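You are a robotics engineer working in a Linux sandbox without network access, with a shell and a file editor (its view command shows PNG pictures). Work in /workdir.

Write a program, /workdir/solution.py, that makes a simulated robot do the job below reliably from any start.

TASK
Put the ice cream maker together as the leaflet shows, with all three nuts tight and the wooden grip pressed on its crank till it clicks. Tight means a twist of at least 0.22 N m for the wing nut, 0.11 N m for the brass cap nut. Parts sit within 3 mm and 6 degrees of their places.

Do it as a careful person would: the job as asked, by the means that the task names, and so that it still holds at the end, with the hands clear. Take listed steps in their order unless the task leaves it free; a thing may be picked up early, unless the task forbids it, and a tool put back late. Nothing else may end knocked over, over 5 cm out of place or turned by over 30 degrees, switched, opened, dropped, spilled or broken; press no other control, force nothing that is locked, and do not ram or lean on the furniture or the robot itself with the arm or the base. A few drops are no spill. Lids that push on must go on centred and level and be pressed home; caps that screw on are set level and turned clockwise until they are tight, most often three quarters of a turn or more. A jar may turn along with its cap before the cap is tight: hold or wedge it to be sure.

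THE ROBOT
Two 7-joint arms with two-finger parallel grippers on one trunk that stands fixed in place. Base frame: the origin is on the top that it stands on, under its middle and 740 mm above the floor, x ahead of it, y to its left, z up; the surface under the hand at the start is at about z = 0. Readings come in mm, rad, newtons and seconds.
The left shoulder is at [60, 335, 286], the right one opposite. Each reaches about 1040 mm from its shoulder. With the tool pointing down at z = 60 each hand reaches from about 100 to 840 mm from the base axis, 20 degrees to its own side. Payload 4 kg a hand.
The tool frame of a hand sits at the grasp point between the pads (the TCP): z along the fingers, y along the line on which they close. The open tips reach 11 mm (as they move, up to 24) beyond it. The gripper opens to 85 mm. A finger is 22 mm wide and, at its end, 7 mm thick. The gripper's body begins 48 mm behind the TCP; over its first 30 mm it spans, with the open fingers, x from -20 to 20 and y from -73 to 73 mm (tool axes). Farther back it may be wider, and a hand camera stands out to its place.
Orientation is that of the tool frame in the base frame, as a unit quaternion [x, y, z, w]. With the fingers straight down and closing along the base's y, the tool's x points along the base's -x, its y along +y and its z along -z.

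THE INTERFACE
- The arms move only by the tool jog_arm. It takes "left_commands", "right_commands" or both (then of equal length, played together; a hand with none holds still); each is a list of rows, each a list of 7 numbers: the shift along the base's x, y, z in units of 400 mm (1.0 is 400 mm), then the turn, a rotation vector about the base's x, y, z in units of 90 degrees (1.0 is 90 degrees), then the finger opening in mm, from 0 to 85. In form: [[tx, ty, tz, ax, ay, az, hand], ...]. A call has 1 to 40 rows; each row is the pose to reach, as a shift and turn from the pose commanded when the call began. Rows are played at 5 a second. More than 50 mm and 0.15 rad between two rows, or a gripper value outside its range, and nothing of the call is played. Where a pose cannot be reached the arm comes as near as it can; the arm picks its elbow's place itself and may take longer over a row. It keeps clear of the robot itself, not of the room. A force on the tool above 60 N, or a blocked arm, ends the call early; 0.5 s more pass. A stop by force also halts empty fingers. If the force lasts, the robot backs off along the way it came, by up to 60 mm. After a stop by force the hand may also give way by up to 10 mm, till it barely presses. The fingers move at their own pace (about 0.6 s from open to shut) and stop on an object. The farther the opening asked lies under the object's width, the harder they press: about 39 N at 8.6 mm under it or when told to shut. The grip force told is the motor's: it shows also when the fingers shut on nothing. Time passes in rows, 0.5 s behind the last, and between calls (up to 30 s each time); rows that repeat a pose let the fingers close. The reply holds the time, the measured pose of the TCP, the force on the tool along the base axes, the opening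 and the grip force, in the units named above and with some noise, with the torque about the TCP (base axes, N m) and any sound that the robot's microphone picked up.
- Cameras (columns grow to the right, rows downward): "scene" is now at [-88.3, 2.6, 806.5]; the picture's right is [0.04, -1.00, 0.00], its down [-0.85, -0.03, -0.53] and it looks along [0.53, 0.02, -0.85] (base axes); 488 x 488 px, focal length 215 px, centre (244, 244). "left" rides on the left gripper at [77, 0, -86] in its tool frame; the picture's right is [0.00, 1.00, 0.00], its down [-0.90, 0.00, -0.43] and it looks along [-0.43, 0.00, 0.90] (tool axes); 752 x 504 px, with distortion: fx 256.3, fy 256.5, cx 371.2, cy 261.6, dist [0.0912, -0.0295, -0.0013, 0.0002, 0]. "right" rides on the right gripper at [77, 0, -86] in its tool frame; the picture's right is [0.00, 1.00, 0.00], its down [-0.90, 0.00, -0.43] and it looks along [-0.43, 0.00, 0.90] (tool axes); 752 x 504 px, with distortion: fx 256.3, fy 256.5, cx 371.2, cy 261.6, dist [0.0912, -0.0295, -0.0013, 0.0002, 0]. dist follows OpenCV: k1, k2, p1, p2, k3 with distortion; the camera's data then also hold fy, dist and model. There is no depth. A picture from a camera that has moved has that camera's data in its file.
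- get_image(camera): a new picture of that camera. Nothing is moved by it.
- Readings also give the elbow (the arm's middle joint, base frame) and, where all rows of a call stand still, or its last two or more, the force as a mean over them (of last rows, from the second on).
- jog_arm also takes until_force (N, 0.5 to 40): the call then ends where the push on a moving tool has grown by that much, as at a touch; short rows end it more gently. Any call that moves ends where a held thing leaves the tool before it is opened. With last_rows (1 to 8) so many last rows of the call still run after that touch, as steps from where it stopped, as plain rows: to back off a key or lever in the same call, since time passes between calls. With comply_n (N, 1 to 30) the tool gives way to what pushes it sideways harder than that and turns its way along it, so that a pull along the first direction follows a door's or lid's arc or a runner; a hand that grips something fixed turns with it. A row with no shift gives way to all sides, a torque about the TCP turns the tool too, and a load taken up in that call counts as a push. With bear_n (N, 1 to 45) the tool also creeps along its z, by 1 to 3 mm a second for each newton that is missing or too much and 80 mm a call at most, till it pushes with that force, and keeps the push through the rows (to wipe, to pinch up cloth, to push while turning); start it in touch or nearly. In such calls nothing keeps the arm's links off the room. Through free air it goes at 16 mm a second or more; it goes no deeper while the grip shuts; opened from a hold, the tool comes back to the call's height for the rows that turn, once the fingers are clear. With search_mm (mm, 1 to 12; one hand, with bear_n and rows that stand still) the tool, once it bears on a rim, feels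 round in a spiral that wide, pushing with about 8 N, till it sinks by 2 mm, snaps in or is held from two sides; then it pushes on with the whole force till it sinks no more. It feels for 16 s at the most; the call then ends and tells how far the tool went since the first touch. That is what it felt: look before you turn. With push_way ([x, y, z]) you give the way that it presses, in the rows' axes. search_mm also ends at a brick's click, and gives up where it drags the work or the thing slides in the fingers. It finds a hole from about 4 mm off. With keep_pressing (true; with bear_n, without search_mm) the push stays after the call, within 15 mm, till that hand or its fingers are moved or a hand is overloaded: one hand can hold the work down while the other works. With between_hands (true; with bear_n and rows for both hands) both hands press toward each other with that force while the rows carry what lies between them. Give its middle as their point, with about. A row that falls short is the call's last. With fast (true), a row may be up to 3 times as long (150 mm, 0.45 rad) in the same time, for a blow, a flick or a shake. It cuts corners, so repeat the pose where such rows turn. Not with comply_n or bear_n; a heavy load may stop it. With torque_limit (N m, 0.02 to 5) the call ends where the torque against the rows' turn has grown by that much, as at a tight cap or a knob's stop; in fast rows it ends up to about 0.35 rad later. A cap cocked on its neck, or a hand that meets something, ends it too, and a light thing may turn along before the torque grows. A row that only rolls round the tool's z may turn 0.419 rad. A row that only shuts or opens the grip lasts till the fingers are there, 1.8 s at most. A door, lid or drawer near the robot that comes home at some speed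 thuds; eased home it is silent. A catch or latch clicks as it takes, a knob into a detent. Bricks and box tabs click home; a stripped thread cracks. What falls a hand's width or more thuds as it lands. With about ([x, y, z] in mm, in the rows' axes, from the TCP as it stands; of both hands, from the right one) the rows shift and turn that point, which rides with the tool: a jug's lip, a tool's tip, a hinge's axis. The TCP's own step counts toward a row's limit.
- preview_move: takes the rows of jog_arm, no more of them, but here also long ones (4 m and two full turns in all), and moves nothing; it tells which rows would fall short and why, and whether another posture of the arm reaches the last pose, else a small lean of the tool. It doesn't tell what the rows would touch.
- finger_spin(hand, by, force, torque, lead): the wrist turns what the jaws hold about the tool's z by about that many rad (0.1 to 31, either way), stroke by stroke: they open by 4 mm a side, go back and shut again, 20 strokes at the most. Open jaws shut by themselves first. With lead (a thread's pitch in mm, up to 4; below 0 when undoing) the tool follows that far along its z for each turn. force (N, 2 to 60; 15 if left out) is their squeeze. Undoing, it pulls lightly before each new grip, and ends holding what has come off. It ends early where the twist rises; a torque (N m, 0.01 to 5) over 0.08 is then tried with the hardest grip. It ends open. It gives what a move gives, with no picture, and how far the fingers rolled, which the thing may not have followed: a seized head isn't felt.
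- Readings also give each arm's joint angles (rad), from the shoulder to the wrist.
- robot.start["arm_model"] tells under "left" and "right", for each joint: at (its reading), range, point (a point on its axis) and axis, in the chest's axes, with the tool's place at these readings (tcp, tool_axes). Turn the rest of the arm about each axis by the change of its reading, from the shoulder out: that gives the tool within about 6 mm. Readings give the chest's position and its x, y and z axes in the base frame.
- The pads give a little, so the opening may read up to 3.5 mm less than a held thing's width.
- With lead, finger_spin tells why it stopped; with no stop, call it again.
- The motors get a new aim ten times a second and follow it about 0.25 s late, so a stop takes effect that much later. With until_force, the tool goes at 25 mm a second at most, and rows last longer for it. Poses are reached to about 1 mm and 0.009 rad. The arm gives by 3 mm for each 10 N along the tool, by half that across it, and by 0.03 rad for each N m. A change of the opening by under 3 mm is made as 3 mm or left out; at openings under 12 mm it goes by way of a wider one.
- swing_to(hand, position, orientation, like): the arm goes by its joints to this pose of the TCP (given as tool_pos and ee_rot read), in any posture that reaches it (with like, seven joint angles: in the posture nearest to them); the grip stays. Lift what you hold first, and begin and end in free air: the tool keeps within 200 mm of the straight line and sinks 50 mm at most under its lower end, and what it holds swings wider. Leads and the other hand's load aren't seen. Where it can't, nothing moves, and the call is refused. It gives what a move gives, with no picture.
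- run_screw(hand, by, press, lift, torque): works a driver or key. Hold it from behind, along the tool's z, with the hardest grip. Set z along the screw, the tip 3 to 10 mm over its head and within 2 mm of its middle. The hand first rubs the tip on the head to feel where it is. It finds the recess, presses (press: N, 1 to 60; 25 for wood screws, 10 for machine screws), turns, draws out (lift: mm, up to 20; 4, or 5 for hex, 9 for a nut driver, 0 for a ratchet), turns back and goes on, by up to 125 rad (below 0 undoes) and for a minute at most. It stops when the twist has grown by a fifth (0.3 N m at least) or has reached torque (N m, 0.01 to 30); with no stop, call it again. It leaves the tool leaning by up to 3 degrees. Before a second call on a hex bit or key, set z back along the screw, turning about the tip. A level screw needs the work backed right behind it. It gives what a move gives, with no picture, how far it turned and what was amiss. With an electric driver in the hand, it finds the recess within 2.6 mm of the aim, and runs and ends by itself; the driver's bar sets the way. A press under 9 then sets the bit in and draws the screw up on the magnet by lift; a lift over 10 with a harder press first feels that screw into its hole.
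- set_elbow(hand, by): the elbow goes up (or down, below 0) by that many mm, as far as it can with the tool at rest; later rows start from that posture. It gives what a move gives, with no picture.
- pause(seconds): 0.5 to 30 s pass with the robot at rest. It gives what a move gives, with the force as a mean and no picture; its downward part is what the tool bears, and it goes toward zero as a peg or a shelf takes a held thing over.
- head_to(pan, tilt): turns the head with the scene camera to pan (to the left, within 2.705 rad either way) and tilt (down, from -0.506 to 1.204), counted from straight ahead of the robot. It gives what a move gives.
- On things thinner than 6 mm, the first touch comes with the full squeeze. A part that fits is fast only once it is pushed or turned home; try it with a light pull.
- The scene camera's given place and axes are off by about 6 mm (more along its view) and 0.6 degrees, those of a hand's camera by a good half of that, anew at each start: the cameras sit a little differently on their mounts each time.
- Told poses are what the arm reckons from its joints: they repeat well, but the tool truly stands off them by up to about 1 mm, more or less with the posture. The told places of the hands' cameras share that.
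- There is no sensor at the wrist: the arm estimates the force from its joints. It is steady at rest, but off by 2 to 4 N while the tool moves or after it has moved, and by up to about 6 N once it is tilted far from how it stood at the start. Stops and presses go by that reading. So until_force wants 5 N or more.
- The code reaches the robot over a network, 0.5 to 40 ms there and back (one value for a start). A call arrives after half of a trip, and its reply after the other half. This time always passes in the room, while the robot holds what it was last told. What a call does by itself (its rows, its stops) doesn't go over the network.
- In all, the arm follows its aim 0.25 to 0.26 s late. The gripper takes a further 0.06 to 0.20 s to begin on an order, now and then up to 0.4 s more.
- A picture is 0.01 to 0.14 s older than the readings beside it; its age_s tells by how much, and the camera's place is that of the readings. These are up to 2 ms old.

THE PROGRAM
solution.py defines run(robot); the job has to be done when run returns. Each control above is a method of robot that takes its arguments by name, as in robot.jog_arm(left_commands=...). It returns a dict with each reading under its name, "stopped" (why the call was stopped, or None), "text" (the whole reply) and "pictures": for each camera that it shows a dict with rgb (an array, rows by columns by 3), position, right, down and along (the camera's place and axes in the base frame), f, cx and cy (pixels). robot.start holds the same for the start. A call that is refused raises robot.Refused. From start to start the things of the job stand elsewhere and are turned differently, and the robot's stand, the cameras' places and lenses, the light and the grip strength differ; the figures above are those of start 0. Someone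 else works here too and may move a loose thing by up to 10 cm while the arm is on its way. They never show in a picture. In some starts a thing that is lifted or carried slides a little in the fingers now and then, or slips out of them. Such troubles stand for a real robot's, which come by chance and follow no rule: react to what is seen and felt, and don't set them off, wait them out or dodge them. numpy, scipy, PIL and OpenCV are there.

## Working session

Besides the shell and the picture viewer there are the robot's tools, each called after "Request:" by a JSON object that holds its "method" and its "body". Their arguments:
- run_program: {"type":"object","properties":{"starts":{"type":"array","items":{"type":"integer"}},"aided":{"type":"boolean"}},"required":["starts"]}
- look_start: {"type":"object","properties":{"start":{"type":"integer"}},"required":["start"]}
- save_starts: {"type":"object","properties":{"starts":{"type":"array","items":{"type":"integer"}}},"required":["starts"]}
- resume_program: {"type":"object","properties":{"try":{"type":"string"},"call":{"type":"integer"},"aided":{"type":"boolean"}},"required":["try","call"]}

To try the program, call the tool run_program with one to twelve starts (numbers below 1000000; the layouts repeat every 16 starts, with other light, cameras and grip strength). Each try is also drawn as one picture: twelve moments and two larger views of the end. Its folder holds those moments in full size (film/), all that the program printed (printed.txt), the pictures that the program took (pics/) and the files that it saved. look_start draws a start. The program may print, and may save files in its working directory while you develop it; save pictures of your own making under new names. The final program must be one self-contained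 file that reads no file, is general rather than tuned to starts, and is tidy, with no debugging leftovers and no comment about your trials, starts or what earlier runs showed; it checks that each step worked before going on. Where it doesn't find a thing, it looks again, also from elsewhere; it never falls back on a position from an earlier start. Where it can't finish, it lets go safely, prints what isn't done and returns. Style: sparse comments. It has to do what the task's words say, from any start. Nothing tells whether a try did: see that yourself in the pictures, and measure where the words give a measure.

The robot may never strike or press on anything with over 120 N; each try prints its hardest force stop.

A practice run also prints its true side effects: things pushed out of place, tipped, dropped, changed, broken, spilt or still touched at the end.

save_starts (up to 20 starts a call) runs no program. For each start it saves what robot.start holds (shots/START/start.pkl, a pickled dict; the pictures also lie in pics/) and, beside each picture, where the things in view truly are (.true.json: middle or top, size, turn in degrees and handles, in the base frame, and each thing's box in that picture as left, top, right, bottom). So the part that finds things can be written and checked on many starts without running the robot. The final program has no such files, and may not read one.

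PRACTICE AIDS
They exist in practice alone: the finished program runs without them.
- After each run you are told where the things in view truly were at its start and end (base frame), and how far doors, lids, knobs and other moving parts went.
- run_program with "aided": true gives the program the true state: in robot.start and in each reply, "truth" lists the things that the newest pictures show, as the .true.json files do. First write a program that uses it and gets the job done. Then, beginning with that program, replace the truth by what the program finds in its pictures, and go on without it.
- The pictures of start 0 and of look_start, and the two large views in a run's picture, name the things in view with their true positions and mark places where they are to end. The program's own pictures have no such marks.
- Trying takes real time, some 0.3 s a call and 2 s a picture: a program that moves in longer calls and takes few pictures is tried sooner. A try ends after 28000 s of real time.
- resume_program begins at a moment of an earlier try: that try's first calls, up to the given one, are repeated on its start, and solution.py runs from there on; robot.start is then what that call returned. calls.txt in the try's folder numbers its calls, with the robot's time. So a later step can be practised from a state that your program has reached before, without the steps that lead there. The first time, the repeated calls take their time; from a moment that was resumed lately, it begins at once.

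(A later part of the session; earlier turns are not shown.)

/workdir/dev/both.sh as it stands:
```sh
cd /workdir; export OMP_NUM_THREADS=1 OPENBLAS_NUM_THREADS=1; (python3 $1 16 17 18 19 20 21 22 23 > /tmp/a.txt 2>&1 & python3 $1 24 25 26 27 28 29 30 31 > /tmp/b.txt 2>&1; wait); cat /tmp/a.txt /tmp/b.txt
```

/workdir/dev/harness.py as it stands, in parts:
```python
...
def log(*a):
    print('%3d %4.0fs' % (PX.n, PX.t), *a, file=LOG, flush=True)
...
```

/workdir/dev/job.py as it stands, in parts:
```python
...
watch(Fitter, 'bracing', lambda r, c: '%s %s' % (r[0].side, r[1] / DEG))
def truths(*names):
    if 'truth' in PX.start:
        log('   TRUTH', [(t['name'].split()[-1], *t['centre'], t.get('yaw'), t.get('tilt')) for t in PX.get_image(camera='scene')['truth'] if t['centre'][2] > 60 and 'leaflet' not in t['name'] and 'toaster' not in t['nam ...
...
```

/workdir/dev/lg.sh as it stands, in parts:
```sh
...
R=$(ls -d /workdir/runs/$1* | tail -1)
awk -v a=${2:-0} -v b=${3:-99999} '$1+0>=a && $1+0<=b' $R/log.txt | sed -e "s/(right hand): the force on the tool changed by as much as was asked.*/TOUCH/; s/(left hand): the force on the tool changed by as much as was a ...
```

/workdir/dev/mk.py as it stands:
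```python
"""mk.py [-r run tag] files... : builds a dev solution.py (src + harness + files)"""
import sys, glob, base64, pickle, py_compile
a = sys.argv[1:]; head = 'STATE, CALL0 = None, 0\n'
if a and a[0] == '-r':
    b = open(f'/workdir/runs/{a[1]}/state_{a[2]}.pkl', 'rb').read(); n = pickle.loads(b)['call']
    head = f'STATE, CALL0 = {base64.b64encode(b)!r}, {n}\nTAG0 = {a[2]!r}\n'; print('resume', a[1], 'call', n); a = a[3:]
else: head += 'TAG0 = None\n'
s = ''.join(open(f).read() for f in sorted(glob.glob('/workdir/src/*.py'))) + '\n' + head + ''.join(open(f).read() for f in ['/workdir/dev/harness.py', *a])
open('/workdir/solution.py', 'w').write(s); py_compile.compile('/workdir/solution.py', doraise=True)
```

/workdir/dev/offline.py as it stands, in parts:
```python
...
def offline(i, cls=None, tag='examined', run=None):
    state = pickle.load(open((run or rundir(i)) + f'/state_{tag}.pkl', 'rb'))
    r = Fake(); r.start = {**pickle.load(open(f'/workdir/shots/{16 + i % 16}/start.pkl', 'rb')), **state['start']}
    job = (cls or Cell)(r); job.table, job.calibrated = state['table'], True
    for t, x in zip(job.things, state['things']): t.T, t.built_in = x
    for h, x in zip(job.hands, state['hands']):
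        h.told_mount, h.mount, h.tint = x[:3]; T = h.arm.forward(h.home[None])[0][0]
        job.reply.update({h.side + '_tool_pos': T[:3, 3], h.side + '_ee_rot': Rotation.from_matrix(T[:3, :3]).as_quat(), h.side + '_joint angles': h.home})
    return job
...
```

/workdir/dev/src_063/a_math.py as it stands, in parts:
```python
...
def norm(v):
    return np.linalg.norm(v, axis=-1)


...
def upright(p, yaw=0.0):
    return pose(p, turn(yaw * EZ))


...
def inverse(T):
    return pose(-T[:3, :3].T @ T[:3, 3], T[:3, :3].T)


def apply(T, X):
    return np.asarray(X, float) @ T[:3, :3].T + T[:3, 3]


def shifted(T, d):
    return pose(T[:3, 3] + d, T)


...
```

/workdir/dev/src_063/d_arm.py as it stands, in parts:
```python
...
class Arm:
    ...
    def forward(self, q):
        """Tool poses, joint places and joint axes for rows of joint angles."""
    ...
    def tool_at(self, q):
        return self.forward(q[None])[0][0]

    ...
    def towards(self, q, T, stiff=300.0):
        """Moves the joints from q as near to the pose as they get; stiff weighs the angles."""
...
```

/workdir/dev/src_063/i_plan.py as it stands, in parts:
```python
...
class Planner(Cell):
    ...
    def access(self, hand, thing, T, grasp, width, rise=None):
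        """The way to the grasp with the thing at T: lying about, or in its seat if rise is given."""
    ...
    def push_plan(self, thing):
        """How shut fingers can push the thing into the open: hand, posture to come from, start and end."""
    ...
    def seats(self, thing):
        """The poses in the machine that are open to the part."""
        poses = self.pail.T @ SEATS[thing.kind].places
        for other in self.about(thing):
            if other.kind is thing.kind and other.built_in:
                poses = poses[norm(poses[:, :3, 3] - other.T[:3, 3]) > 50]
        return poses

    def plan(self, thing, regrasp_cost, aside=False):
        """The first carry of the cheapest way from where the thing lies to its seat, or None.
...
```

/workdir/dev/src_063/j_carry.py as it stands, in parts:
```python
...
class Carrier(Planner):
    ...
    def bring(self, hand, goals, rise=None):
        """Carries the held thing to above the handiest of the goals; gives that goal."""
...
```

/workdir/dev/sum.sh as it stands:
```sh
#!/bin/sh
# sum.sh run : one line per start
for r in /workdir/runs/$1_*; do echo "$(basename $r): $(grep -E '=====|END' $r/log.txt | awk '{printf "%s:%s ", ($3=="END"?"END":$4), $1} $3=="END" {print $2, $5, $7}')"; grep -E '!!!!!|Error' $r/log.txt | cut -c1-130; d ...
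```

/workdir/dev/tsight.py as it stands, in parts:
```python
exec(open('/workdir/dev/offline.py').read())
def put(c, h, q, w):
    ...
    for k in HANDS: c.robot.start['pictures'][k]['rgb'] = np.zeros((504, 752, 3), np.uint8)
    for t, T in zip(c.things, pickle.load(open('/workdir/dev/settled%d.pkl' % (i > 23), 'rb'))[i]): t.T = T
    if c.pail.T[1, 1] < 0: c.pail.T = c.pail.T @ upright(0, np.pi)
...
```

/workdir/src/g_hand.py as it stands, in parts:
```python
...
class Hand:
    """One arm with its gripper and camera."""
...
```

```bash
cd /workdir && awk '/===== 4/,/===== 5/' runs/063_start234/log.txt | sed 's/  */ /g; s/(.*hand): the force on the tool changed.*/TOUCH/' | cut -c1-170 | grep -v "until_force': 10"; grep -E "locate (lid|can)" runs/063_start234/log.txt | cut -c1-120
```

```text
285 710s ===== 4 putting the frame on
291 718s study frame -> [1] [ 673.9 -339. 18. ] z[ 0.001 -0. 1. ] yaw -135.9 like 0.91 
294 727s study frame -> [2] [ 674.2 -338.2 18.1] z[ 0.001 -0. 1. ] yaw -135.9 like 0.91 0.92 
294 727s plan frame -> [5] right cost 0.2 lean 6/0 pinch [ 0. 0. 13.] w35 at [ 0. 0. 14.5] final 
299 736s close_in frame -> True low 10.2 
300 739s jog_arm r {'until_force': 8} [673.1, -341.1, 45.3] F [-0.5, -0.5, 0.4] Mz 0.09 w 55.2 
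304 743s check_hold -> . frame pinch at [-0. -0. 14.4] axis [-0.097 -0.004 -0.995] w 33.2 sup 0.84 
304 743s pick frame -> True 
309 751s check_hold -> . frame pinch at [ 0.1 -0.1 14.5] axis [-0.096 -0.005 -0.995] w 33.2 sup 0.87 
309 751s locate pail -> True [ 311.6 -168.7 0.1] z[-0.002 0.002 1. ] yaw -45.0 sup 0.91 like 0.76 
309 751s find_pail -> None [ 311.6 -168.7 0.1] z[-0.002 0.002 1. ] yaw -45.0 
309 751s locate lid -> True [ 314.5 -168.3 153.2] z[-0.002 0.002 1. ] yaw -89.7 sup 0.84 like 0.81 
314 762s jog_arm r {'until_force': 7} [315.3, -169.1, 246.8] F [0.1, -0.2, -2.3] Mz 0.01 w 33.2 
314 762s feed -> [ 314.5 -168.3 181.1] z[-0.002 0.002 1. ] yaw -45.0 held at [ 314.7 -167.9 219.4] z[-0.007 -0.006 1. ] yaw -45.0 
317 766s jog_arm r {'until_force': 7} [312.4, -169.0, 236.3] F [0.1, -0.2, -1.4] Mz -0.14 w 33.2 row 11 TOUCH
320 768s check_hold -> . frame pinch at [ 0.5 -0. 17.4] axis [-0.081 -0.011 -0.997] w 33.2 sup 0.88 
323 775s jog_arm r {'until_force': 7} [311.8, -169.7, 224.7] F [-0.1, 0.0, -2.2] Mz 0.07 w 33.2 row 20 TOUCH
327 784s jog_arm r {'until_force': 7} [311.4, -169.4, 214.7] F [-1.0, -2.8, -3.5] Mz -0.04 w 33.2 row 27 TOUCH
333 794s jog_arm r {'until_force': 7} [311.4, -169.3, 224.9] F [-1.0, -0.2, 0.3] Mz -0.09 w 33.2 row 20 TOUCH
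336 796s check_hold -> . frame pinch at [ 0.2 -0. 17.9] axis [-0.172 -0.005 -0.985] w 33.2 sup 0.87 
341 807s jog_arm r {'until_force': 7} [312.9, -171.6, 212.2] F [0.7, -0.2, -3.0] Mz 0.04 w 33.2 row 29 TOUCH
341 807s feed -> [ 310.8 -169.1 181.1] z[-0.002 0.002 1. ] yaw -45.6 held at [ 310.8 -169.3 181.6] z[ 0.005 -0.005 1. ] yaw -45.7 
345 811s locate frame -> True [ 311.2 -168.6 181.2] z[-0.001 0.001 1. ] yaw -45.2 sup 0.88 like 0.84 
345 811s STATE s4 call 345
345 811s ===== 5 tightening wing nut 1
 71  248s locate can -> True [ 311.  -169.7   16.1] z[0.002 0.001 1.   ] yaw 134.9 sup 0.97 like 0.85 
105  336s locate can -> False [ 310.6 -168.4   16. ] z[ 0.002 -0.002  1.   ] yaw 134.9 sup 0.00 like 0.00 
268  683s locate can -> True [ 310.5 -169.5   15.9] z[ 0.003 -0.     1.   ] yaw 135.2 sup 0.94 like 0.79 
285  710s locate lid -> True [ 312.  -168.3  153. ] z[0.003 0.001 1.   ] yaw -89.5 sup 0.92 like 0.90 
309  751s locate lid -> True [ 314.5 -168.3  153.2] z[-0.002  0.002  1.   ] yaw -89.7 sup 0.84 like 0.81 
```

```bash
cd /workdir && python3 - <<'E'
s = open('dev/job.py').read()
if 'ROUTE' not in s:
    s = s.replace("def truths(", """_route = Hand.route
def route(h, a, b):
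    t = time.process_time(); r = _route(h, a, b); t = time.process_time() - t
    if h.held is not None or t > 2 or len(r) > 2: log('ROUTE', h.side, h.held and h.held.kind.name, [round(h.arm.tool_at(q)[2, 3]) for q in (a, *r, b)], '%.1fs' % t)
    return r
Hand.route = route
def truths(""", 1)
    open('dev/job.py', 'w').write(s)
E
python3 dev/mk.py dev/job.py
```

```text
(no output)
```

Request:
{"method": "run_program", "body": {"starts": [241,247,254,242,243,252]}}

```text
start 241: the program ran to its end; ended at 1940 s after 776 calls; force stops 0; side effects: none; picture: runs/064_start241/film.png
truly, at the start (base frame, mm): ice cream pail middle [346.0, -134.0, 104.0], turned 135.0 degrees; cream can middle [173.0, 32.0, 81.0], turned 9.0 degrees; dasher middle [325.0, -3.0, 32.0], turned -79.0 degrees; can lid middle [518.0, -282.0, 21.0], turned 36.0 degrees; cross frame middle [687.0, -298.0, 29.0], turned -135.0 degrees; crank arm middle [626.0, -250.0, 26.0], turned 131.0 degrees; wing nut middle [787.0, -281.0, 8.0], turned -107.0 degrees; wing nut middle [741.0, -185.0, 16.0], turned -128.0 degrees; brass cap nut middle [626.0, -94.0, 18.0], turned -150.0 degrees; crank grip middle [677.0, -52.0, 16.0], turned 21.0 degrees; ice cream maker leaflet middle [399.0, -529.0, 133.0], turned 136.0 degrees; ice cream parts board middle [626.0, -237.0, 9.0], turned 135.0 degrees; ice cream parts board middle [244.0, 145.0, 9.0], turned 135.0 degrees
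truly, at the end (base frame, mm): ice cream pail middle [346.0, -136.0, 104.0], turned 133.0 degrees; cream can middle [345.0, -137.0, 89.0], turned -38.0 degrees; can lid middle [346.0, -136.0, 166.0], turned -78.0 degrees; cross frame middle [346.0, -135.0, 192.0], turned -47.0 degrees; crank arm middle [371.0, -113.0, 221.0], turned 42.0 degrees; wing nut middle [421.0, -216.0, 205.0], turned 115.0 degrees; wing nut middle [270.0, -56.0, 205.0], turned 172.0 degrees; brass cap nut middle [347.0, -135.0, 226.0], turned -47.0 degrees; crank grip middle [397.0, -91.0, 236.0], turned 102.0 degrees; ice cream maker leaflet middle [399.0, -529.0, 133.0], turned 136.0 degrees
truly, parts that move: toaster browning dial turns from 0 (shut) to 250 (open) degrees: 100 at the start, 100 to 100 on the way, 100 at the end; toaster cancel button slides from 0 (shut) to 2 (open) mm: -0 at the start, -0 to -0 on the way, -0 at the end; toaster lever slides from 0 (shut) to 76 (open) mm: -0 at the start, -0 to -0 on the way, -0 at the end
Trouble in tightening wing nut 1: the right arm did not get there (stopped (right hand): the held thing left the tool; the commanded pose is now the measured one)
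Trouble in freeing the right hand: the wing nut slipped out of the fingers
The ice cream maker is put together.

start 247: the program ran to its end; ended at 1964 s after 769 calls; force stops 0; side effects: none; picture: runs/064_start247/film.png
truly, at the start (base frame, mm): ice cream pail middle [346.0, -64.0, 104.0], turned 135.0 degrees; cream can middle [206.0, 90.0, 81.0], turned -174.0 degrees; dasher middle [398.0, 63.0, 97.0], turned -52.0 degrees; can lid middle [548.0, -219.0, 21.0], turned 148.0 degrees; cross frame middle [710.0, -226.0, 29.0], turned -136.0 degrees; crank arm middle [651.0, -124.0, 26.0], turned -104.0 degrees; wing nut middle [604.0, 80.0, 8.0], turned 80.0 degrees; wing nut middle [512.0, 95.0, 8.0], turned 4.0 degrees; brass cap nut middle [717.0, -142.0, 18.0], turned 120.0 degrees; crank grip middle [594.0, 20.0, 12.0], turned -132.0 degrees; ice cream maker leaflet middle [394.0, -451.0, 133.0], turned 143.0 degrees; ice cream parts board middle [650.0, -164.0, 9.0], turned 134.0 degrees; ice cream parts board middle [244.0, 216.0, 9.0], turned 135.0 degrees
truly, at the end (base frame, mm): ice cream pail middle [346.0, -64.0, 104.0], turned 135.0 degrees; cream can middle [346.0, -65.0, 89.0], turned 65.0 degrees; can lid middle [346.0, -65.0, 166.0], turned 166.0 degrees; cross frame middle [347.0, -64.0, 192.0], turned -45.0 degrees; crank arm middle [370.0, -40.0, 221.0], turned 45.0 degrees; wing nut middle [424.0, -142.0, 205.0], turned 128.0 degrees; brass cap nut middle [347.0, -63.0, 226.0], turned -179.0 degrees; crank grip middle [395.0, -16.0, 236.0], turned -163.0 degrees; ice cream maker leaflet middle [394.0, -451.0, 133.0], turned 143.0 degrees
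truly, parts that move: toaster browning dial turns from 0 (shut) to 250 (open) degrees: 100 at the start, 100 to 100 on the way, 100 at the end; toaster cancel button slides from 0 (shut) to 2 (open) mm: -0 at the start, -0 to -0 on the way, -0 at the end; toaster lever slides from 0 (shut) to 76 (open) mm: -0 at the start, -0 to -0 on the way, -0 at the end
The ice cream maker is put together.

start 254: the program ran to its end; ended at 1849 s after 750 calls; force stops 0; side effects: none; picture: runs/064_start254/film.png
truly, at the start (base frame, mm): ice cream pail middle [382.0, -28.0, 104.0], turned 135.0 degrees; cream can middle [214.0, 141.0, 81.0], turned -173.0 degrees; dasher middle [318.0, 262.0, 45.0], turned 20.0 degrees; can lid middle [569.0, -152.0, 21.0], turned 135.0 degrees; cross frame middle [722.0, -192.0, 29.0], turned -135.0 degrees; crank arm middle [665.0, -181.0, 26.0], turned -137.0 degrees; wing nut middle [480.0, 180.0, 8.0], turned -122.0 degrees; wing nut middle [751.0, -248.0, 8.0], turned 166.0 degrees; brass cap nut middle [681.0, -375.0, 10.0], turned 141.0 degrees; crank grip middle [528.0, 146.0, 12.0], turned -172.0 degrees; ice cream maker leaflet middle [467.0, -396.0, 133.0], turned 135.0 degrees; ice cream parts board middle [661.0, -131.0, 9.0], turned 135.0 degrees; ice cream parts board middle [279.0, 251.0, 9.0], turned 135.0 degrees
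truly, at the end (base frame, mm): ice cream pail middle [388.0, -21.0, 104.0], turned 129.0 degrees; cream can middle [387.0, -22.0, 89.0], turned -6.0 degrees; can lid middle [388.0, -22.0, 166.0], turned -134.0 degrees; cross frame middle [388.0, -22.0, 192.0], turned -51.0 degrees; crank arm middle [414.0, 0.0, 221.0], turned 38.0 degrees; wing nut middle [457.0, -106.0, 205.0], turned -123.0 degrees; brass cap nut middle [389.0, -21.0, 226.0], turned -142.0 degrees; crank grip middle [441.0, 21.0, 237.0], turned 61.0 degrees; ice cream maker leaflet middle [467.0, -396.0, 133.0], turned 135.0 degrees
truly, parts that move: toaster browning dial turns from 0 (shut) to 250 (open) degrees: 100 at the start, 100 to 100 on the way, 100 at the end; toaster cancel button slides from 0 (shut) to 2 (open) mm: -0 at the start, -0 to -0 on the way, -0 at the end; toaster lever slides from 0 (shut) to 76 (open) mm: -0 at the start, -0 to -0 on the way, -0 at the end
The ice cream maker is put together.

start 242: the program ran to its end; ended at 1923 s after 718 calls; force stops 0; side effects: none; picture: runs/064_start242/film.png
truly, at the start (base frame, mm): ice cream pail middle [382.0, -28.0, 104.0], turned 135.0 degrees; cream can middle [200.0, 101.0, 78.0], turned 19.0 degrees; dasher middle [128.0, 388.0, 32.0], turned 62.0 degrees; can lid middle [564.0, -183.0, 21.0], turned 11.0 degrees; cross frame middle [722.0, -192.0, 29.0], turned -135.0 degrees; crank arm middle [640.0, -93.0, 26.0], turned 135.0 degrees; wing nut middle [552.0, 216.0, 8.0], turned 42.0 degrees; wing nut middle [709.0, 59.0, 8.0], turned 160.0 degrees; brass cap nut middle [540.0, 153.0, 10.0], turned 81.0 degrees; crank grip middle [575.0, 9.0, 12.0], turned -3.0 degrees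; ice cream parts board middle [294.0, 251.0, 9.0], turned 135.0 degrees; ice cream maker leaflet middle [448.0, -393.0, 133.0], turned 138.0 degrees; ice cream parts board middle [661.0, -131.0, 9.0], turned 135.0 degrees
truly, at the end (base frame, mm): ice cream pail middle [384.0, -25.0, 104.0], turned 130.0 degrees; cream can middle [383.0, -26.0, 89.0], turned -142.0 degrees; can lid middle [385.0, -26.0, 166.0], turned 69.0 degrees; cross frame middle [385.0, -25.0, 192.0], turned -50.0 degrees; crank arm middle [411.0, -5.0, 221.0], turned 39.0 degrees; wing nut middle [454.0, -110.0, 205.0], turned -135.0 degrees; wing nut middle [314.0, 59.0, 205.0], turned -90.0 degrees; brass cap nut middle [386.0, -24.0, 226.0], turned 125.0 degrees; crank grip middle [438.0, 17.0, 236.0], turned 109.0 degrees; ice cream maker leaflet middle [448.0, -393.0, 133.0], turned 138.0 degrees
truly, parts that move: toaster browning dial turns from 0 (shut) to 250 (open) degrees: 100 at the start, 100 to 100 on the way, 100 at the end; toaster cancel button slides from 0 (shut) to 2 (open) mm: -0 at the start, -0 to -0 on the way, -0 at the end; toaster lever slides from 0 (shut) to 76 (open) mm: -0 at the start, -0 to -0 on the way, -0 at the end
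The ice cream maker is put together.

start 243: the program ran to its end; ended at 1877 s after 755 calls; force stops 0; side effects: none; picture: runs/064_start243/film.png
truly, at the start (base frame, mm): ice cream pail middle [276.0, -134.0, 104.0], turned 135.0 degrees; cream can middle [142.0, 73.0, 81.0], turned -91.0 degrees; dasher middle [280.0, 122.0, 40.0], turned -99.0 degrees; can lid middle [472.0, -272.0, 21.0], turned 162.0 degrees; cross frame middle [631.0, -328.0, 23.0], turned 63.0 degrees; crank arm middle [534.0, -199.0, 26.0], turned 135.0 degrees; wing nut middle [635.0, -95.0, 9.0], turned -50.0 degrees; wing nut middle [542.0, -58.0, 9.0], turned -152.0 degrees; brass cap nut middle [466.0, 7.0, 10.0], turned 160.0 degrees; crank grip middle [456.0, -106.0, 12.0], turned -162.0 degrees; ice cream parts board middle [555.0, -237.0, 9.0], turned 135.0 degrees; ice cream maker leaflet middle [345.0, -507.0, 133.0], turned 137.0 degrees
truly, at the end (base frame, mm): ice cream pail middle [277.0, -134.0, 104.0], turned 133.0 degrees; cream can middle [277.0, -134.0, 89.0], turned -85.0 degrees; can lid middle [277.0, -134.0, 166.0], turned 133.0 degrees; cross frame middle [277.0, -134.0, 192.0], turned -47.0 degrees; crank arm middle [301.0, -111.0, 222.0], turned 43.0 degrees; wing nut middle [351.0, -214.0, 205.0], turned -162.0 degrees; wing nut middle [202.0, -53.0, 205.0], turned 22.0 degrees; brass cap nut middle [277.0, -133.0, 226.0], turned 57.0 degrees; crank grip middle [326.0, -88.0, 237.0], turned 30.0 degrees; ice cream maker leaflet middle [345.0, -507.0, 133.0], turned 137.0 degrees
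truly, parts that move: toaster browning dial turns from 0 (shut) to 250 (open) degrees: 100 at the start, 100 to 100 on the way, 100 at the end; toaster cancel button slides from 0 (shut) to 2 (open) mm: -0 at the start, -0 to -0 on the way, -0 at the end; toaster lever slides from 0 (shut) to 76 (open) mm: -0 at the start, -0 to -0 on the way, -0 at the end
The ice cream maker is put together.

start 252: the program ran to its end; ended at 1961 s after 777 calls; force stops 0; side effects: none; picture: runs/064_start252/film.png
truly, at the start (base frame, mm): ice cream pail middle [364.0, -68.0, 104.0], turned -138.0 degrees; cream can middle [169.0, 82.0, 81.0], turned 141.0 degrees; dasher middle [381.0, 71.0, 32.0], turned -105.0 degrees; can lid middle [461.0, -243.0, 21.0], turned 138.0 degrees; cross frame middle [651.0, -262.0, 29.0], turned -135.0 degrees; crank arm middle [569.0, -163.0, 26.0], turned 135.0 degrees; wing nut middle [467.0, 109.0, 8.0], turned 171.0 degrees; wing nut middle [548.0, -287.0, 16.0], turned 4.0 degrees; brass cap nut middle [608.0, -82.0, 18.0], turned -180.0 degrees; crank grip middle [676.0, -382.0, 12.0], turned 117.0 degrees; ice cream maker leaflet middle [388.0, -464.0, 133.0], turned 133.0 degrees; ice cream parts board middle [590.0, -202.0, 9.0], turned 135.0 degrees; ice cream parts board middle [217.0, 185.0, 9.0], turned 138.0 degrees
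truly, at the end (base frame, mm): ice cream pail middle [366.0, -68.0, 104.0], turned -139.0 degrees; cream can middle [366.0, -67.0, 89.0], turned 94.0 degrees; can lid middle [366.0, -67.0, 166.0], turned 131.0 degrees; cross frame middle [366.0, -67.0, 192.0], turned -139.0 degrees; crank arm middle [344.0, -42.0, 222.0], turned 131.0 degrees; wing nut middle [448.0, 5.0, 205.0], turned -142.0 degrees; wing nut middle [283.0, -140.0, 205.0], turned -38.0 degrees; brass cap nut middle [366.0, -66.0, 226.0], turned -178.0 degrees; crank grip middle [321.0, -16.0, 237.0], turned 103.0 degrees; ice cream maker leaflet middle [388.0, -464.0, 133.0], turned 133.0 degrees
truly, parts that move: toaster browning dial turns from 0 (shut) to 250 (open) degrees: 100 at the start, 100 to 100 on the way, 100 at the end; toaster cancel button slides from 0 (shut) to 2 (open) mm: -0 at the start, -0 to -0 on the way, -0 at the end
The ice cream maker is put together.
```

```bash
cd /workdir; sh dev/sum.sh 064; grep -h -E "ROUTE" runs/064*/log.txt | awk '$NF+0>1.5 || NF>10' | head -20; grep -c REFUSED runs/064*/log.txt
```

```text
064_start241: 0:0 1:36 2:70 3:122 4:169 5:207 6:413 7:551 8:596 9:672 10:757 END:776 1940s 124 657
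266  571s !!!!! TROUBLE the right arm did not get there (stopped (right hand): the held thing left the tool; the commanded pose is
064_start242: 0:0 1:33 2:67 3:111 4:158 5:197 6:339 7:482 8:523 9:599 10:711 END:718 1922s 113 661
064_start243: 0:0 1:33 2:69 3:119 4:164 5:202 6:371 7:544 8:589 9:664 10:746 END:753 1877s 119 635
064_start247: 0:0 1:33 2:67 3:137 4:185 5:221 6:391 7:563 8:605 9:678 10:762 END:769 1964s 133 605
064_start252: 0:0 1:33 2:64 3:111 4:160 5:197 6:344 7:534 8:578 9:652 10:733 END:777 1961s 122 717
064_start254: 0:0 1:33 2:67 3:108 4:154 5:220 6:388 7:532 8:579 9:655 10:742 END:749 1849s 115 624
230  506s ROUTE right wing nut [77, 297, 252, 82] 0.1s
264  565s ROUTE right wing nut [85, 195, 313, 263] 0.1s
321  718s ROUTE right wing nut [85, 255, 312, 262] 0.1s
438 1037s ROUTE right wing nut [85, 135, 356, 86] 0.3s
470 1092s ROUTE right wing nut [85, 135, 313, 263] 0.1s
620 1453s ROUTE right cap nut [86, 196, 335, 285] 0.1s
 86  234s ROUTE left dasher [87, 137, 301, 444, 395] 0.2s
224  502s ROUTE left wing nut [76, 246, 250, 80] 0.1s
259  576s ROUTE right wing nut [85, 255, 314, 264] 0.1s
362  904s ROUTE left wing nut [76, 246, 301, 81] 0.1s
397  983s ROUTE right wing nut [86, 196, 313, 263] 0.1s
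548 1382s ROUTE left cap nut [76, 296, 335, 285] 0.1s
252  529s ROUTE right wing nut [77, 187, 191, 81] 0.1s
286  592s ROUTE right wing nut [85, 135, 313, 263] 0.1s
429  998s ROUTE right wing nut [85, 195, 185, 75] 0.1s
463 1052s ROUTE right wing nut [78, 78, 313, 263] 0.1s
612 1419s ROUTE left cap nut [78, 298, 335, 285] 0.1s
276  624s ROUTE right wing nut [77, 347, 304, 84] 0.2s
310  684s ROUTE right wing nut [85, 255, 313, 263] 0.1s
417  988s ROUTE right wing nut [77, 127, 135, 85] 0.1s
runs/064_start241/log.txt:0
runs/064_start242/log.txt:0
runs/064_start243/log.txt:2
runs/064_start247/log.txt:0
runs/064_start252/log.txt:0
runs/064_start254/log.txt:1
```

```bash
cd /workdir && grep -E "=====|find_pail|TROUBLE|twist|too hard" runs/064_start254/log.txt | sed 's/  */ /g; s/{.by.*lead.: [0-9.]*}//; s/the twist at the wrist rose to the torque asked for/TWIST/' | cut -c1-190 | tail -32
```

```text
 0 0s ===== 0 finding the parts
 33 122s ===== 1 putting the can in
 57 171s find_pail -> None [380.5 -29. 0.2] z[0.003 0.001 1. ] yaw -45.0 
 67 194s ===== 2 putting the dasher in
 92 255s find_pail -> None [381. -28.7 0.1] z[0.001 0.002 1. ] yaw -45.0 
108 284s ===== 3 pressing the lid on
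141 345s find_pail -> None [381.9 -28. 0. ] z[0.001 0.002 1. ] yaw -45.0 
154 370s ===== 4 putting the frame on
180 409s find_pail -> None [381.8 -28.1 0.2] z[ 0.002 -0.001 1. ] yaw -45.1 
220 473s ===== 5 tightening wing nut 1
314 646s find_pail -> None [382.3 -30. 0. ] z[0. 0. 1.] yaw -45.0 
380 864s finger_spin r  [461.6, -106.2, 220.6] F [-1.9, -0.1, 2.1] Mz 0.05 w 26.0 [-0.1 0.7 -1.1 1.6 0.6 1.3 -0. ] TWIST {'fingers rolled': 2.251, 'strokes': 3}
382 878s finger_spin r  [460.3, -106.4, 219.4] F [0.3, 1.0, 0.7] Mz 0.17 w 26.0 [-0.1 0.6 -0.9 1.6 0.5 1.2 -0.5] TWIST {'fingers rolled': 0.384, 'strokes': 2}
384 890s finger_spin r  [458.3, -106.1, 220.9] F [0.5, -0.3, 1.0] Mz 0.17 w 28.1 [-0. 0.6 -0.9 1.6 0.5 1.2 -0.5] TWIST {'fingers rolled': 0.017, 'strokes': 2}
388 894s ===== 6 tightening wing nut 2
453 1010s find_pail -> None [388. -21.9 0. ] z[0. 0. 1.] yaw -50.9 
457 1014s find_pail -> None [387.8 -22.1 0. ] z[0. 0. 1.] yaw -50.9 
526 1236s finger_spin r  [318.8, 64.5, 219.6] F [-0.8, 1.5, 0.5] Mz 0.1 w 27.6 [ 0.3 0.9 -1.4 1.5 0.9 1.5 0.8] TWIST {'fingers rolled': 0.192, 'strokes': 2}
528 1248s finger_spin r  [318.8, 64.7, 219.7] F [0.2, -1.4, -1.0] Mz -0.05 w 27.6 [ 0.3 0.9 -1.4 1.5 0.9 1.5 0.7] TWIST {'fingers rolled': 0.035, 'strokes': 2}
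532 1252s ===== 7 putting the crank on
561 1309s find_pail -> None [387.6 -22.9 0. ] z[0. 0. 1.] yaw -51.2 
565 1314s find_pail -> None [388.1 -22.8 0. ] z[0. 0. 1.] yaw -51.2 
579 1334s ===== 8 tightening the cap nut
607 1380s find_pail -> None [386.7 -21.3 0. ] z[0. 0. 1.] yaw -51.2 
644 1618s finger_spin r  [388.3, -20.7, 242.5] F [-0.3, 0.1, -0.6] Mz 0.14 w 36.4 [ 1.3 0.5 0.9 1.6 -0.4 1.2 -1.9] TWIST {'fingers rolled': 2.251, 'strokes': 3}
647 1633s finger_spin r  [387.6, -21.0, 242.6] F [0.9, 1.4, -0.3] Mz 0.13 w 35.6 [ 1.4 0.5 0.9 1.6 -0.4 1.3 -2.1] TWIST {'fingers rolled': 0.035, 'strokes': 2}
649 1645s finger_spin r  [387.9, -20.8, 242.1] F [-0.7, 0.8, 1.0] Mz 0.12 w 35.6 [ 1.4 0.5 1. 1.6 -0.4 1.3 -2.2] TWIST {'fingers rolled': 0.035, 'strokes': 2}
655 1652s ===== 9 pressing the grip on
722 1800s find_pail -> None [386.6 -22.1 0. ] z[0. 0. 1.] yaw -51.3 
742 1830s ===== 10 turning the crank to the label
748 1840s find_pail -> None [387.7 -22.2 0. ] z[0. 0. 1.] yaw -51.1 
```

View /workdir/runs/064_start254/film.png

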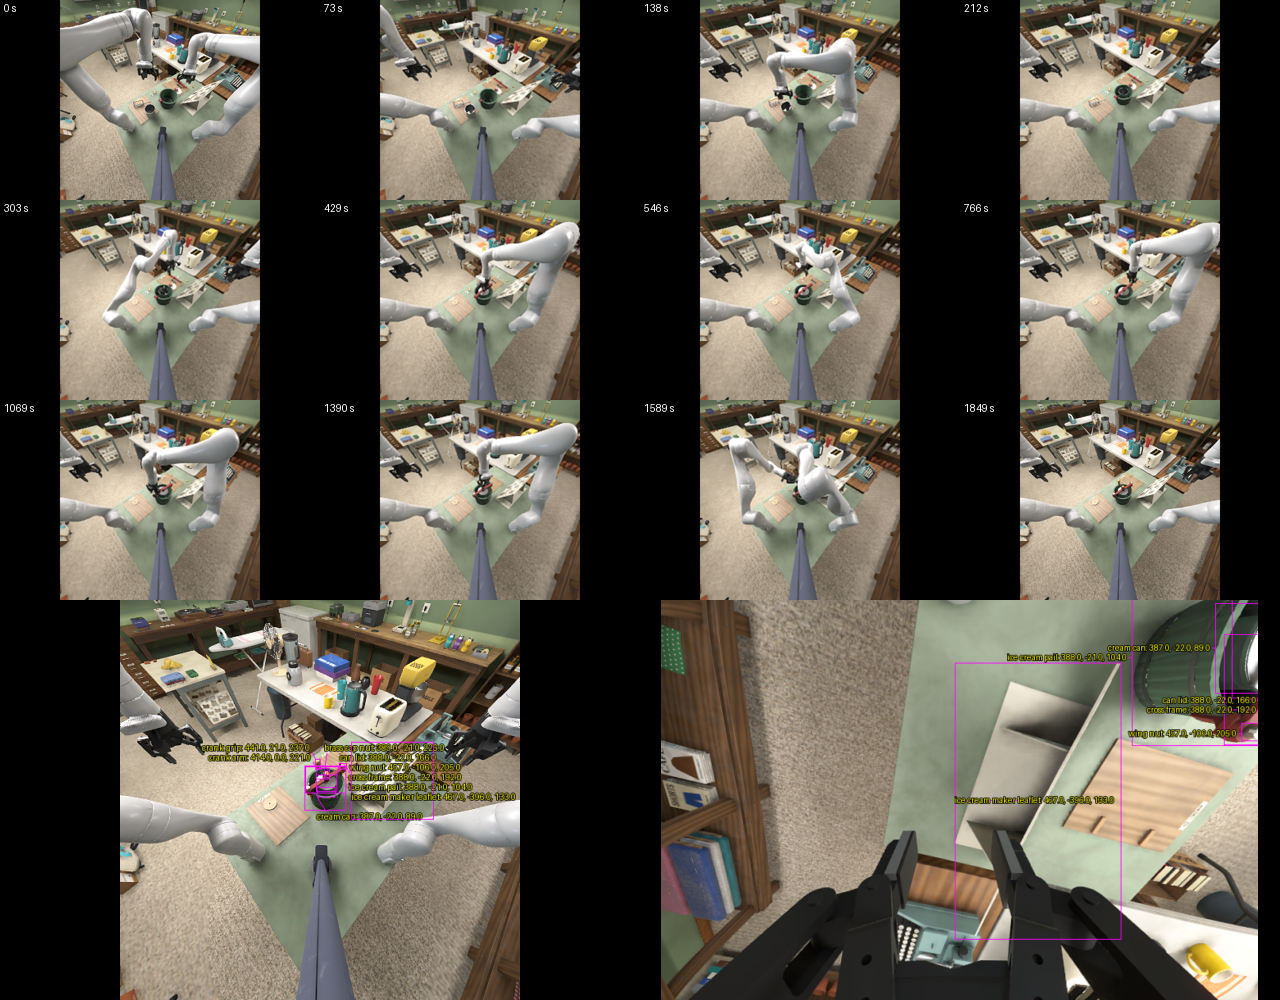

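```bash
cd /workdir && for r in runs/064*; do grep -E "study (wing|cap|grip|crank|dasher)|plan |ROUTE" $r/log.txt | sed 's/  */ /g; s/\[ /[/g' | awk '/study/{p=$8" "$9} /plan/{ if ($0 !~ /final/) {keep=1; sub(/pinch.*at \[[^]]*\]/,""); print p, "|", $0} else keep=0} /ROUTE/{if (keep) print "      ", $0}' | cut -c1-170; done
```

```text
[799.2 -287. | 217 490s plan wing nut -> [5] right cost 7.1 lean 30/0  [200. 135. 8.] z[0. 0. 1.] yaw -90.0 
       230 506s ROUTE right wing nut [77, 297, 252, 82] 0.1s
[750.8 -193.8 | 423 1006s plan wing nut -> [5] right cost 5.3 lean 41/1  [200. 135. 8.] z[0. 0. 1.] yaw 75.0 
       438 1037s ROUTE right wing nut [85, 135, 356, 86] 0.3s
-43.3 9.5] | 683 1782s plan grip -> [5] left cost 6.6 lean 27/0  [620. -225. 8.] z[0. 0. 1.] yaw 0.0 (1.5s)
[544.1 225. | 207 460s plan wing nut -> [5] left cost 5.8 lean 30/0  [230. 225. 8.] z[0. 0. 1.] yaw -105.0 
       224 502s ROUTE left wing nut [76, 246, 250, 80] 0.1s
[705.1 46.4 | 347 861s plan wing nut -> [5] left cost 7.0 lean 30/-0  [230. 225. 8.] z[0. 0. 1.] yaw -105.0 
       362 904s ROUTE left wing nut [76, 246, 301, 81] 0.1s
7.2 10. | 611 1727s plan grip -> [5] right cost 12.0 lean 5/0  [656.3 -96.6 18. ] z[-0.258 -0.962 0.087] yaw -15.0 (1.7s)
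-96.7 18. | 643 1791s plan grip -> [5] right cost 6.7 lean 40/-0  [650. -120. 8.] z[0. 0. 1.] yaw 30.0 
       657 1816s ROUTE right grip [84, 304, 108, 108] 0.1s
[645.4 -87.5 | 211 452s plan wing nut -> [5] right cost 9.6 lean 0/0  [686. -385.4 8.5] z[-0.5 0.866 0. ] yaw -150.0 
[685.2 -388.6 | 239 510s plan wing nut -> [5] right cost 6.2 lean 30/-0  [620. -135. 8.] z[0. 0. 1.] yaw 165.0 
       252 529s ROUTE right wing nut [77, 187, 191, 81] 0.1s
[546.8 -67.3 | 382 890s plan wing nut -> [5] left cost 10.1 lean 0/0  [590. -108. 16.5] z[-0. -1. 0.] yaw 0.0 
[590.1 -108.1 | 413 958s plan wing nut -> [5] right cost 5.7 lean 45/0  [680. -375. 0.] z[0. 0. 1.] yaw 30.0 
       429 998s ROUTE right wing nut [85, 195, 185, 75] 0.1s
-112.8 10. | 675 1732s plan grip -> [5] left cost 7.3 lean 25/-0  [545. -225. 8.] z[0. 0. 1.] yaw 30.0 (1.5s)
       687 1747s ROUTE left grip [80, 342, 152, 102] 0.1s
111.4 5.7] |  74 201s plan dasher -> [5] left cost 8.0 lean 31/0  [100. 176.8 41. ] z[0.966 -0.259 0. ] yaw 75.0 
        86 239s ROUTE left dasher [187, 357, 373, 103] 0.2s
[593.4 82.1 | 231 528s plan wing nut -> [5] left cost 10.3 lean 0/0  [434. 205.4 8.5] z[0.5 -0.866 0. ] yaw 30.0 
[434.8 204.9 | 261 597s plan wing nut -> [5] right cost 6.1 lean 45/-0  [200. 180. 8.] z[0. 0. 1.] yaw 90.0 
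       276 624s ROUTE right wing nut [77, 347, 304, 84] 0.2s
[510.7 106.5 | 403 966s plan wing nut -> [5] right cost 9.2 lean 0/-0  [212. 180. 16.5] z[-1. 0. 0.] yaw -90.0 
       417 988s ROUTE right wing nut [77, 127, 135, 85] 0.1s
[212.2 179.9 | 435 1019s plan wing nut -> [5] right cost 5.9 lean 45/0  [560. -345. 0.] z[0. 0. 1.] yaw -15.0 
       450 1044s ROUTE right wing nut [85, 355, 245, 75] 0.3s
2.3 10. | 689 1792s plan grip -> [5] left cost 7.4 lean 25/-0  [560. -345. 0.] z[0. 0. 1.] yaw 75.0 
       702 1807s ROUTE left grip [79, 249, 207, 97] 0.1s
[465.5 97.9 | 208 500s plan wing nut -> [5] left cost 5.4 lean 45/0  [200. 135. 8.] z[0. 0. 1.] yaw 165.0 
       223 534s ROUTE left wing nut [75, 295, 254, 84] 0.2s
[549. -275.3 | 352 879s plan wing nut -> [5] right cost 8.8 lean 30/-0  [500. -270. 8.] z[0. 0. 1.] yaw -165.0 
[548.3 -275.2 | 370 918s plan wing nut -> [5] right cost 9.5 lean 45/0  [200. 135. 8.] z[0. 0. 1.] yaw 75.0 
[548.5 -275.2 | 388 952s plan wing nut -> [5] right cost 11.2 lean 45/0  [200. 135. 8.] z[0. 0. 1.] yaw 75.0 
[548.3 -275.3 | 406 987s plan wing nut -> [5] right cost 12.3 lean 45/-0  [200. 135. 8.] z[0. 0. 1.] yaw 75.0 
       419 1010s ROUTE right wing nut [84, 134, 420, 193, 83] 0.3s
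-360.3 10. | 662 1758s plan grip -> [5] right cost 7.4 lean 13/-0  [515. -390. 0.] z[0. 0. 1.] yaw -15.0 (1.7s)
       676 1780s ROUTE right grip [79, 189, 147, 97] 0.1s
[747. -260.7 | 229 492s plan wing nut -> [5] right cost 10.4 lean 15/-0  [671. -40.4 16.5] z[-0.5 0.866 0. ] yaw -150.0 
[672. -40.3 | 257 548s plan wing nut -> [5] left cost 6.2 lean 45/-0  [215. 225. 8.] z[0. 0. 1.] yaw -105.0 
       273 574s ROUTE left wing nut [83, 303, 353, 83] 0.2s
[490.3 172.7 | 399 916s plan wing nut -> [5] right cost 6.0 lean 30/-0  [215. 225. 8.] z[0. 0. 1.] yaw 105.0 
       414 941s ROUTE right wing nut [76, 246, 250, 80] 0.1s
142.3 10. | 667 1686s plan grip -> [5] left cost 7.8 lean 25/-0  [650. -120. 8.] z[0. 0. 1.] yaw 30.0 
       681 1708s ROUTE left grip [77, 77, 334, 155, 105] 0.1s
```

```bash
cd /workdir && cat > dev/tstop.py <<'E'
exec(open('/workdir/dev/offline.py').read())
def put(c, h, q, w):
    T = h.arm.tool_at(q); c.reply.update({h.side + '_tool_pos': T[:3, 3], h.side + '_ee_rot': Rotation.from_matrix(T[:3, :3]).as_quat(), h.side + '_joint angles': q, h.side + '_width': w})
tops = []; count = 0; slow = 0
for i in map(int, sys.argv[1:]):
    c = offline(i, Job); out = []; c.reply = dict(c.reply)
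    for t, T in zip(c.things, pickle.load(open('/workdir/dev/settled%d.pkl' % (i > 23), 'rb'))[i]): t.T = T
    if c.pail.T[1, 1] < 0: c.pail.T = c.pail.T @ upright(0, np.pi)
    for t in (c.can, c.dasher, c.lid, c.frame, *c.wing_nuts, c.crank, c.cap, c.grip):
        txt = ''
        for n in range(5 if t in (c.dasher, *c.wing_nuts, c.grip) else 0):
            t0 = time.time(); p = c.plan(t, 3 + n / 2); slow = max(slow, time.time() - t0)
            if p is None:
                r = c.push_plan(t); txt += ' P'
                if r is None: txt += 'FAIL'; break
                t.T = shifted(t.T, (r[3] - r[2])[:3, 3] * 0.9); continue
            if p.goals is None: break
            h = p.hand; put(c, h, c.access(h, t, t.T, p.grasp, p.pinch.width).above, p.pinch.width); h.held, h.hold, h.pinch = t, inverse(p.grasp), p.pinch; T0, t.T = t.T, None
            legs = []; A = h.tool
            h.move = lambda T, *a, **k: (legs.append(('m', [T])), put(c, h, h.arm.towards(h.q, T), h.width))
            h.swing = lambda q: (legs.append(('s', h.arm.forward(np.linspace(h.q, q, 12))[0])), put(c, h, q, h.width))
            try:
                goal = c.bring(h, p.goals)
                P = np.concatenate([[A @ h.hold]] + [np.array(x) @ h.hold for _, x in legs]); X = np.array([apply(T, t.kind.shape.middle) for T in P])
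                txt += ' %.0f:%s z%.0f L%.0f' % (p.cost, ''.join(k for k, _ in legs), X[:, 2].max(), norm(np.diff(X, axis=0)).sum()); tops.append((X[:, 2].max(), norm(np.diff(X, axis=0)).sum()))
            except Trouble as e: txt += ' ' + str(e); goal = p.goals[0]
            t.T = goal; h.held = None; put(c, h, h.home, 85)
        if txt: out.append(t.kind.name[:2] + txt)
        t.T = c.seats(t)[0]; t.built_in = True
    print(i % 16, ' | '.join(out), flush=True)
print('carries', len(tops), 'mean z, L', np.mean(tops, 0), 'over 200:', sum(z > 200 for z, _ in tops), 'slowest plan %.1f' % slow)
E
time sh dev/both.sh dev/tstop.py
```

```text
0 wi 13:m z59 L464 8:msm z329 L1120 | wi 10:ms z109 L261 6:msm z180 L693 | gr 8:ssm z583 L1176
1 wi 6:mss z428 L1597 | wi 9:msm z229 L996 | gr 7:m z82 L183
2 wi 6:m z70 L323 | wi 7:msm z240 L785 | gr 12:m z70 L149 7:msm z252 L593
3 wi 10:m z59 L284 6:msm z180 L623 | wi 10:m z67 L79 6:msm z177 L659 | gr 7:ms z112 L238
4 wi 5:msm z120 L397 | wi 6:msm z180 L695 | gr 6:msm z132 L320
5 wi 9:ms z169 L525 6:msm z237 L1110 | wi 6:sm z290 L521 | gr 9:msm z192 L479
6 da 15:m z91 L228 8:m z91 L0 | wi 13:msm z117 L609 8:msm z337 L602 | wi 11:msm z236 L981 6:m z70 L3 | gr 7:msm z282 L619
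7 da 8:msm z361 L763 | wi 10:m z59 L200 6:msm z340 L928 | wi 9:m z67 L324 6:msm z337 L1137 | gr 7:msm z184 L682
carries 37 mean z, L [192.3  576.88] over 200: 14 slowest plan 1.8
8 da 8:msm z193 L522 | wi 6:msm z240 L583 | wi 10:msm z177 L568 6:mssm z413 L2012 | gr 12:m z70 L133 7:msm z290 L622
9 da 20:m z91 L87 | wi 7:msm z340 L918 | wi 9:msm z240 L961 | gr 7:msm z178 L543
10 wi 9:ms z109 L104 6:ssm z399 L1289 | wi 6:msm z117 L434 | gr 12:m z70 L163 6:msm z180 L418
11 wi 6:ss z416 L1333 | wi 10:m z67 L65 6:msm z290 L739 | gr 12:m z70 L225 6:msm z180 L420
12 wi 8:mssm z411 L1385 | wi 6:msm z279 L733 | gr 7:m z74 L162
13 wi 5:ssm z430 L1733 | wi P 10:m z67 L355 6:mssm z408 L1790 | gr 8:msm z269 L765
14 wi 6:sm z290 L532 | wi 10:m z67 L235 6:msm z340 L1049 | gr 8:msm z301 L812
15 da 16:msm z262 L648 | wi 12:msm z237 L1023 8:msm z237 L348 | wi 8:msm z242 L728 | gr 7:ms z232 L500
carries 36 mean z, L [229.79 692.74] over 200: 21 slowest plan 1.9
real	0m48.463s
user	1m32.772s
sys	0m2.661s
```

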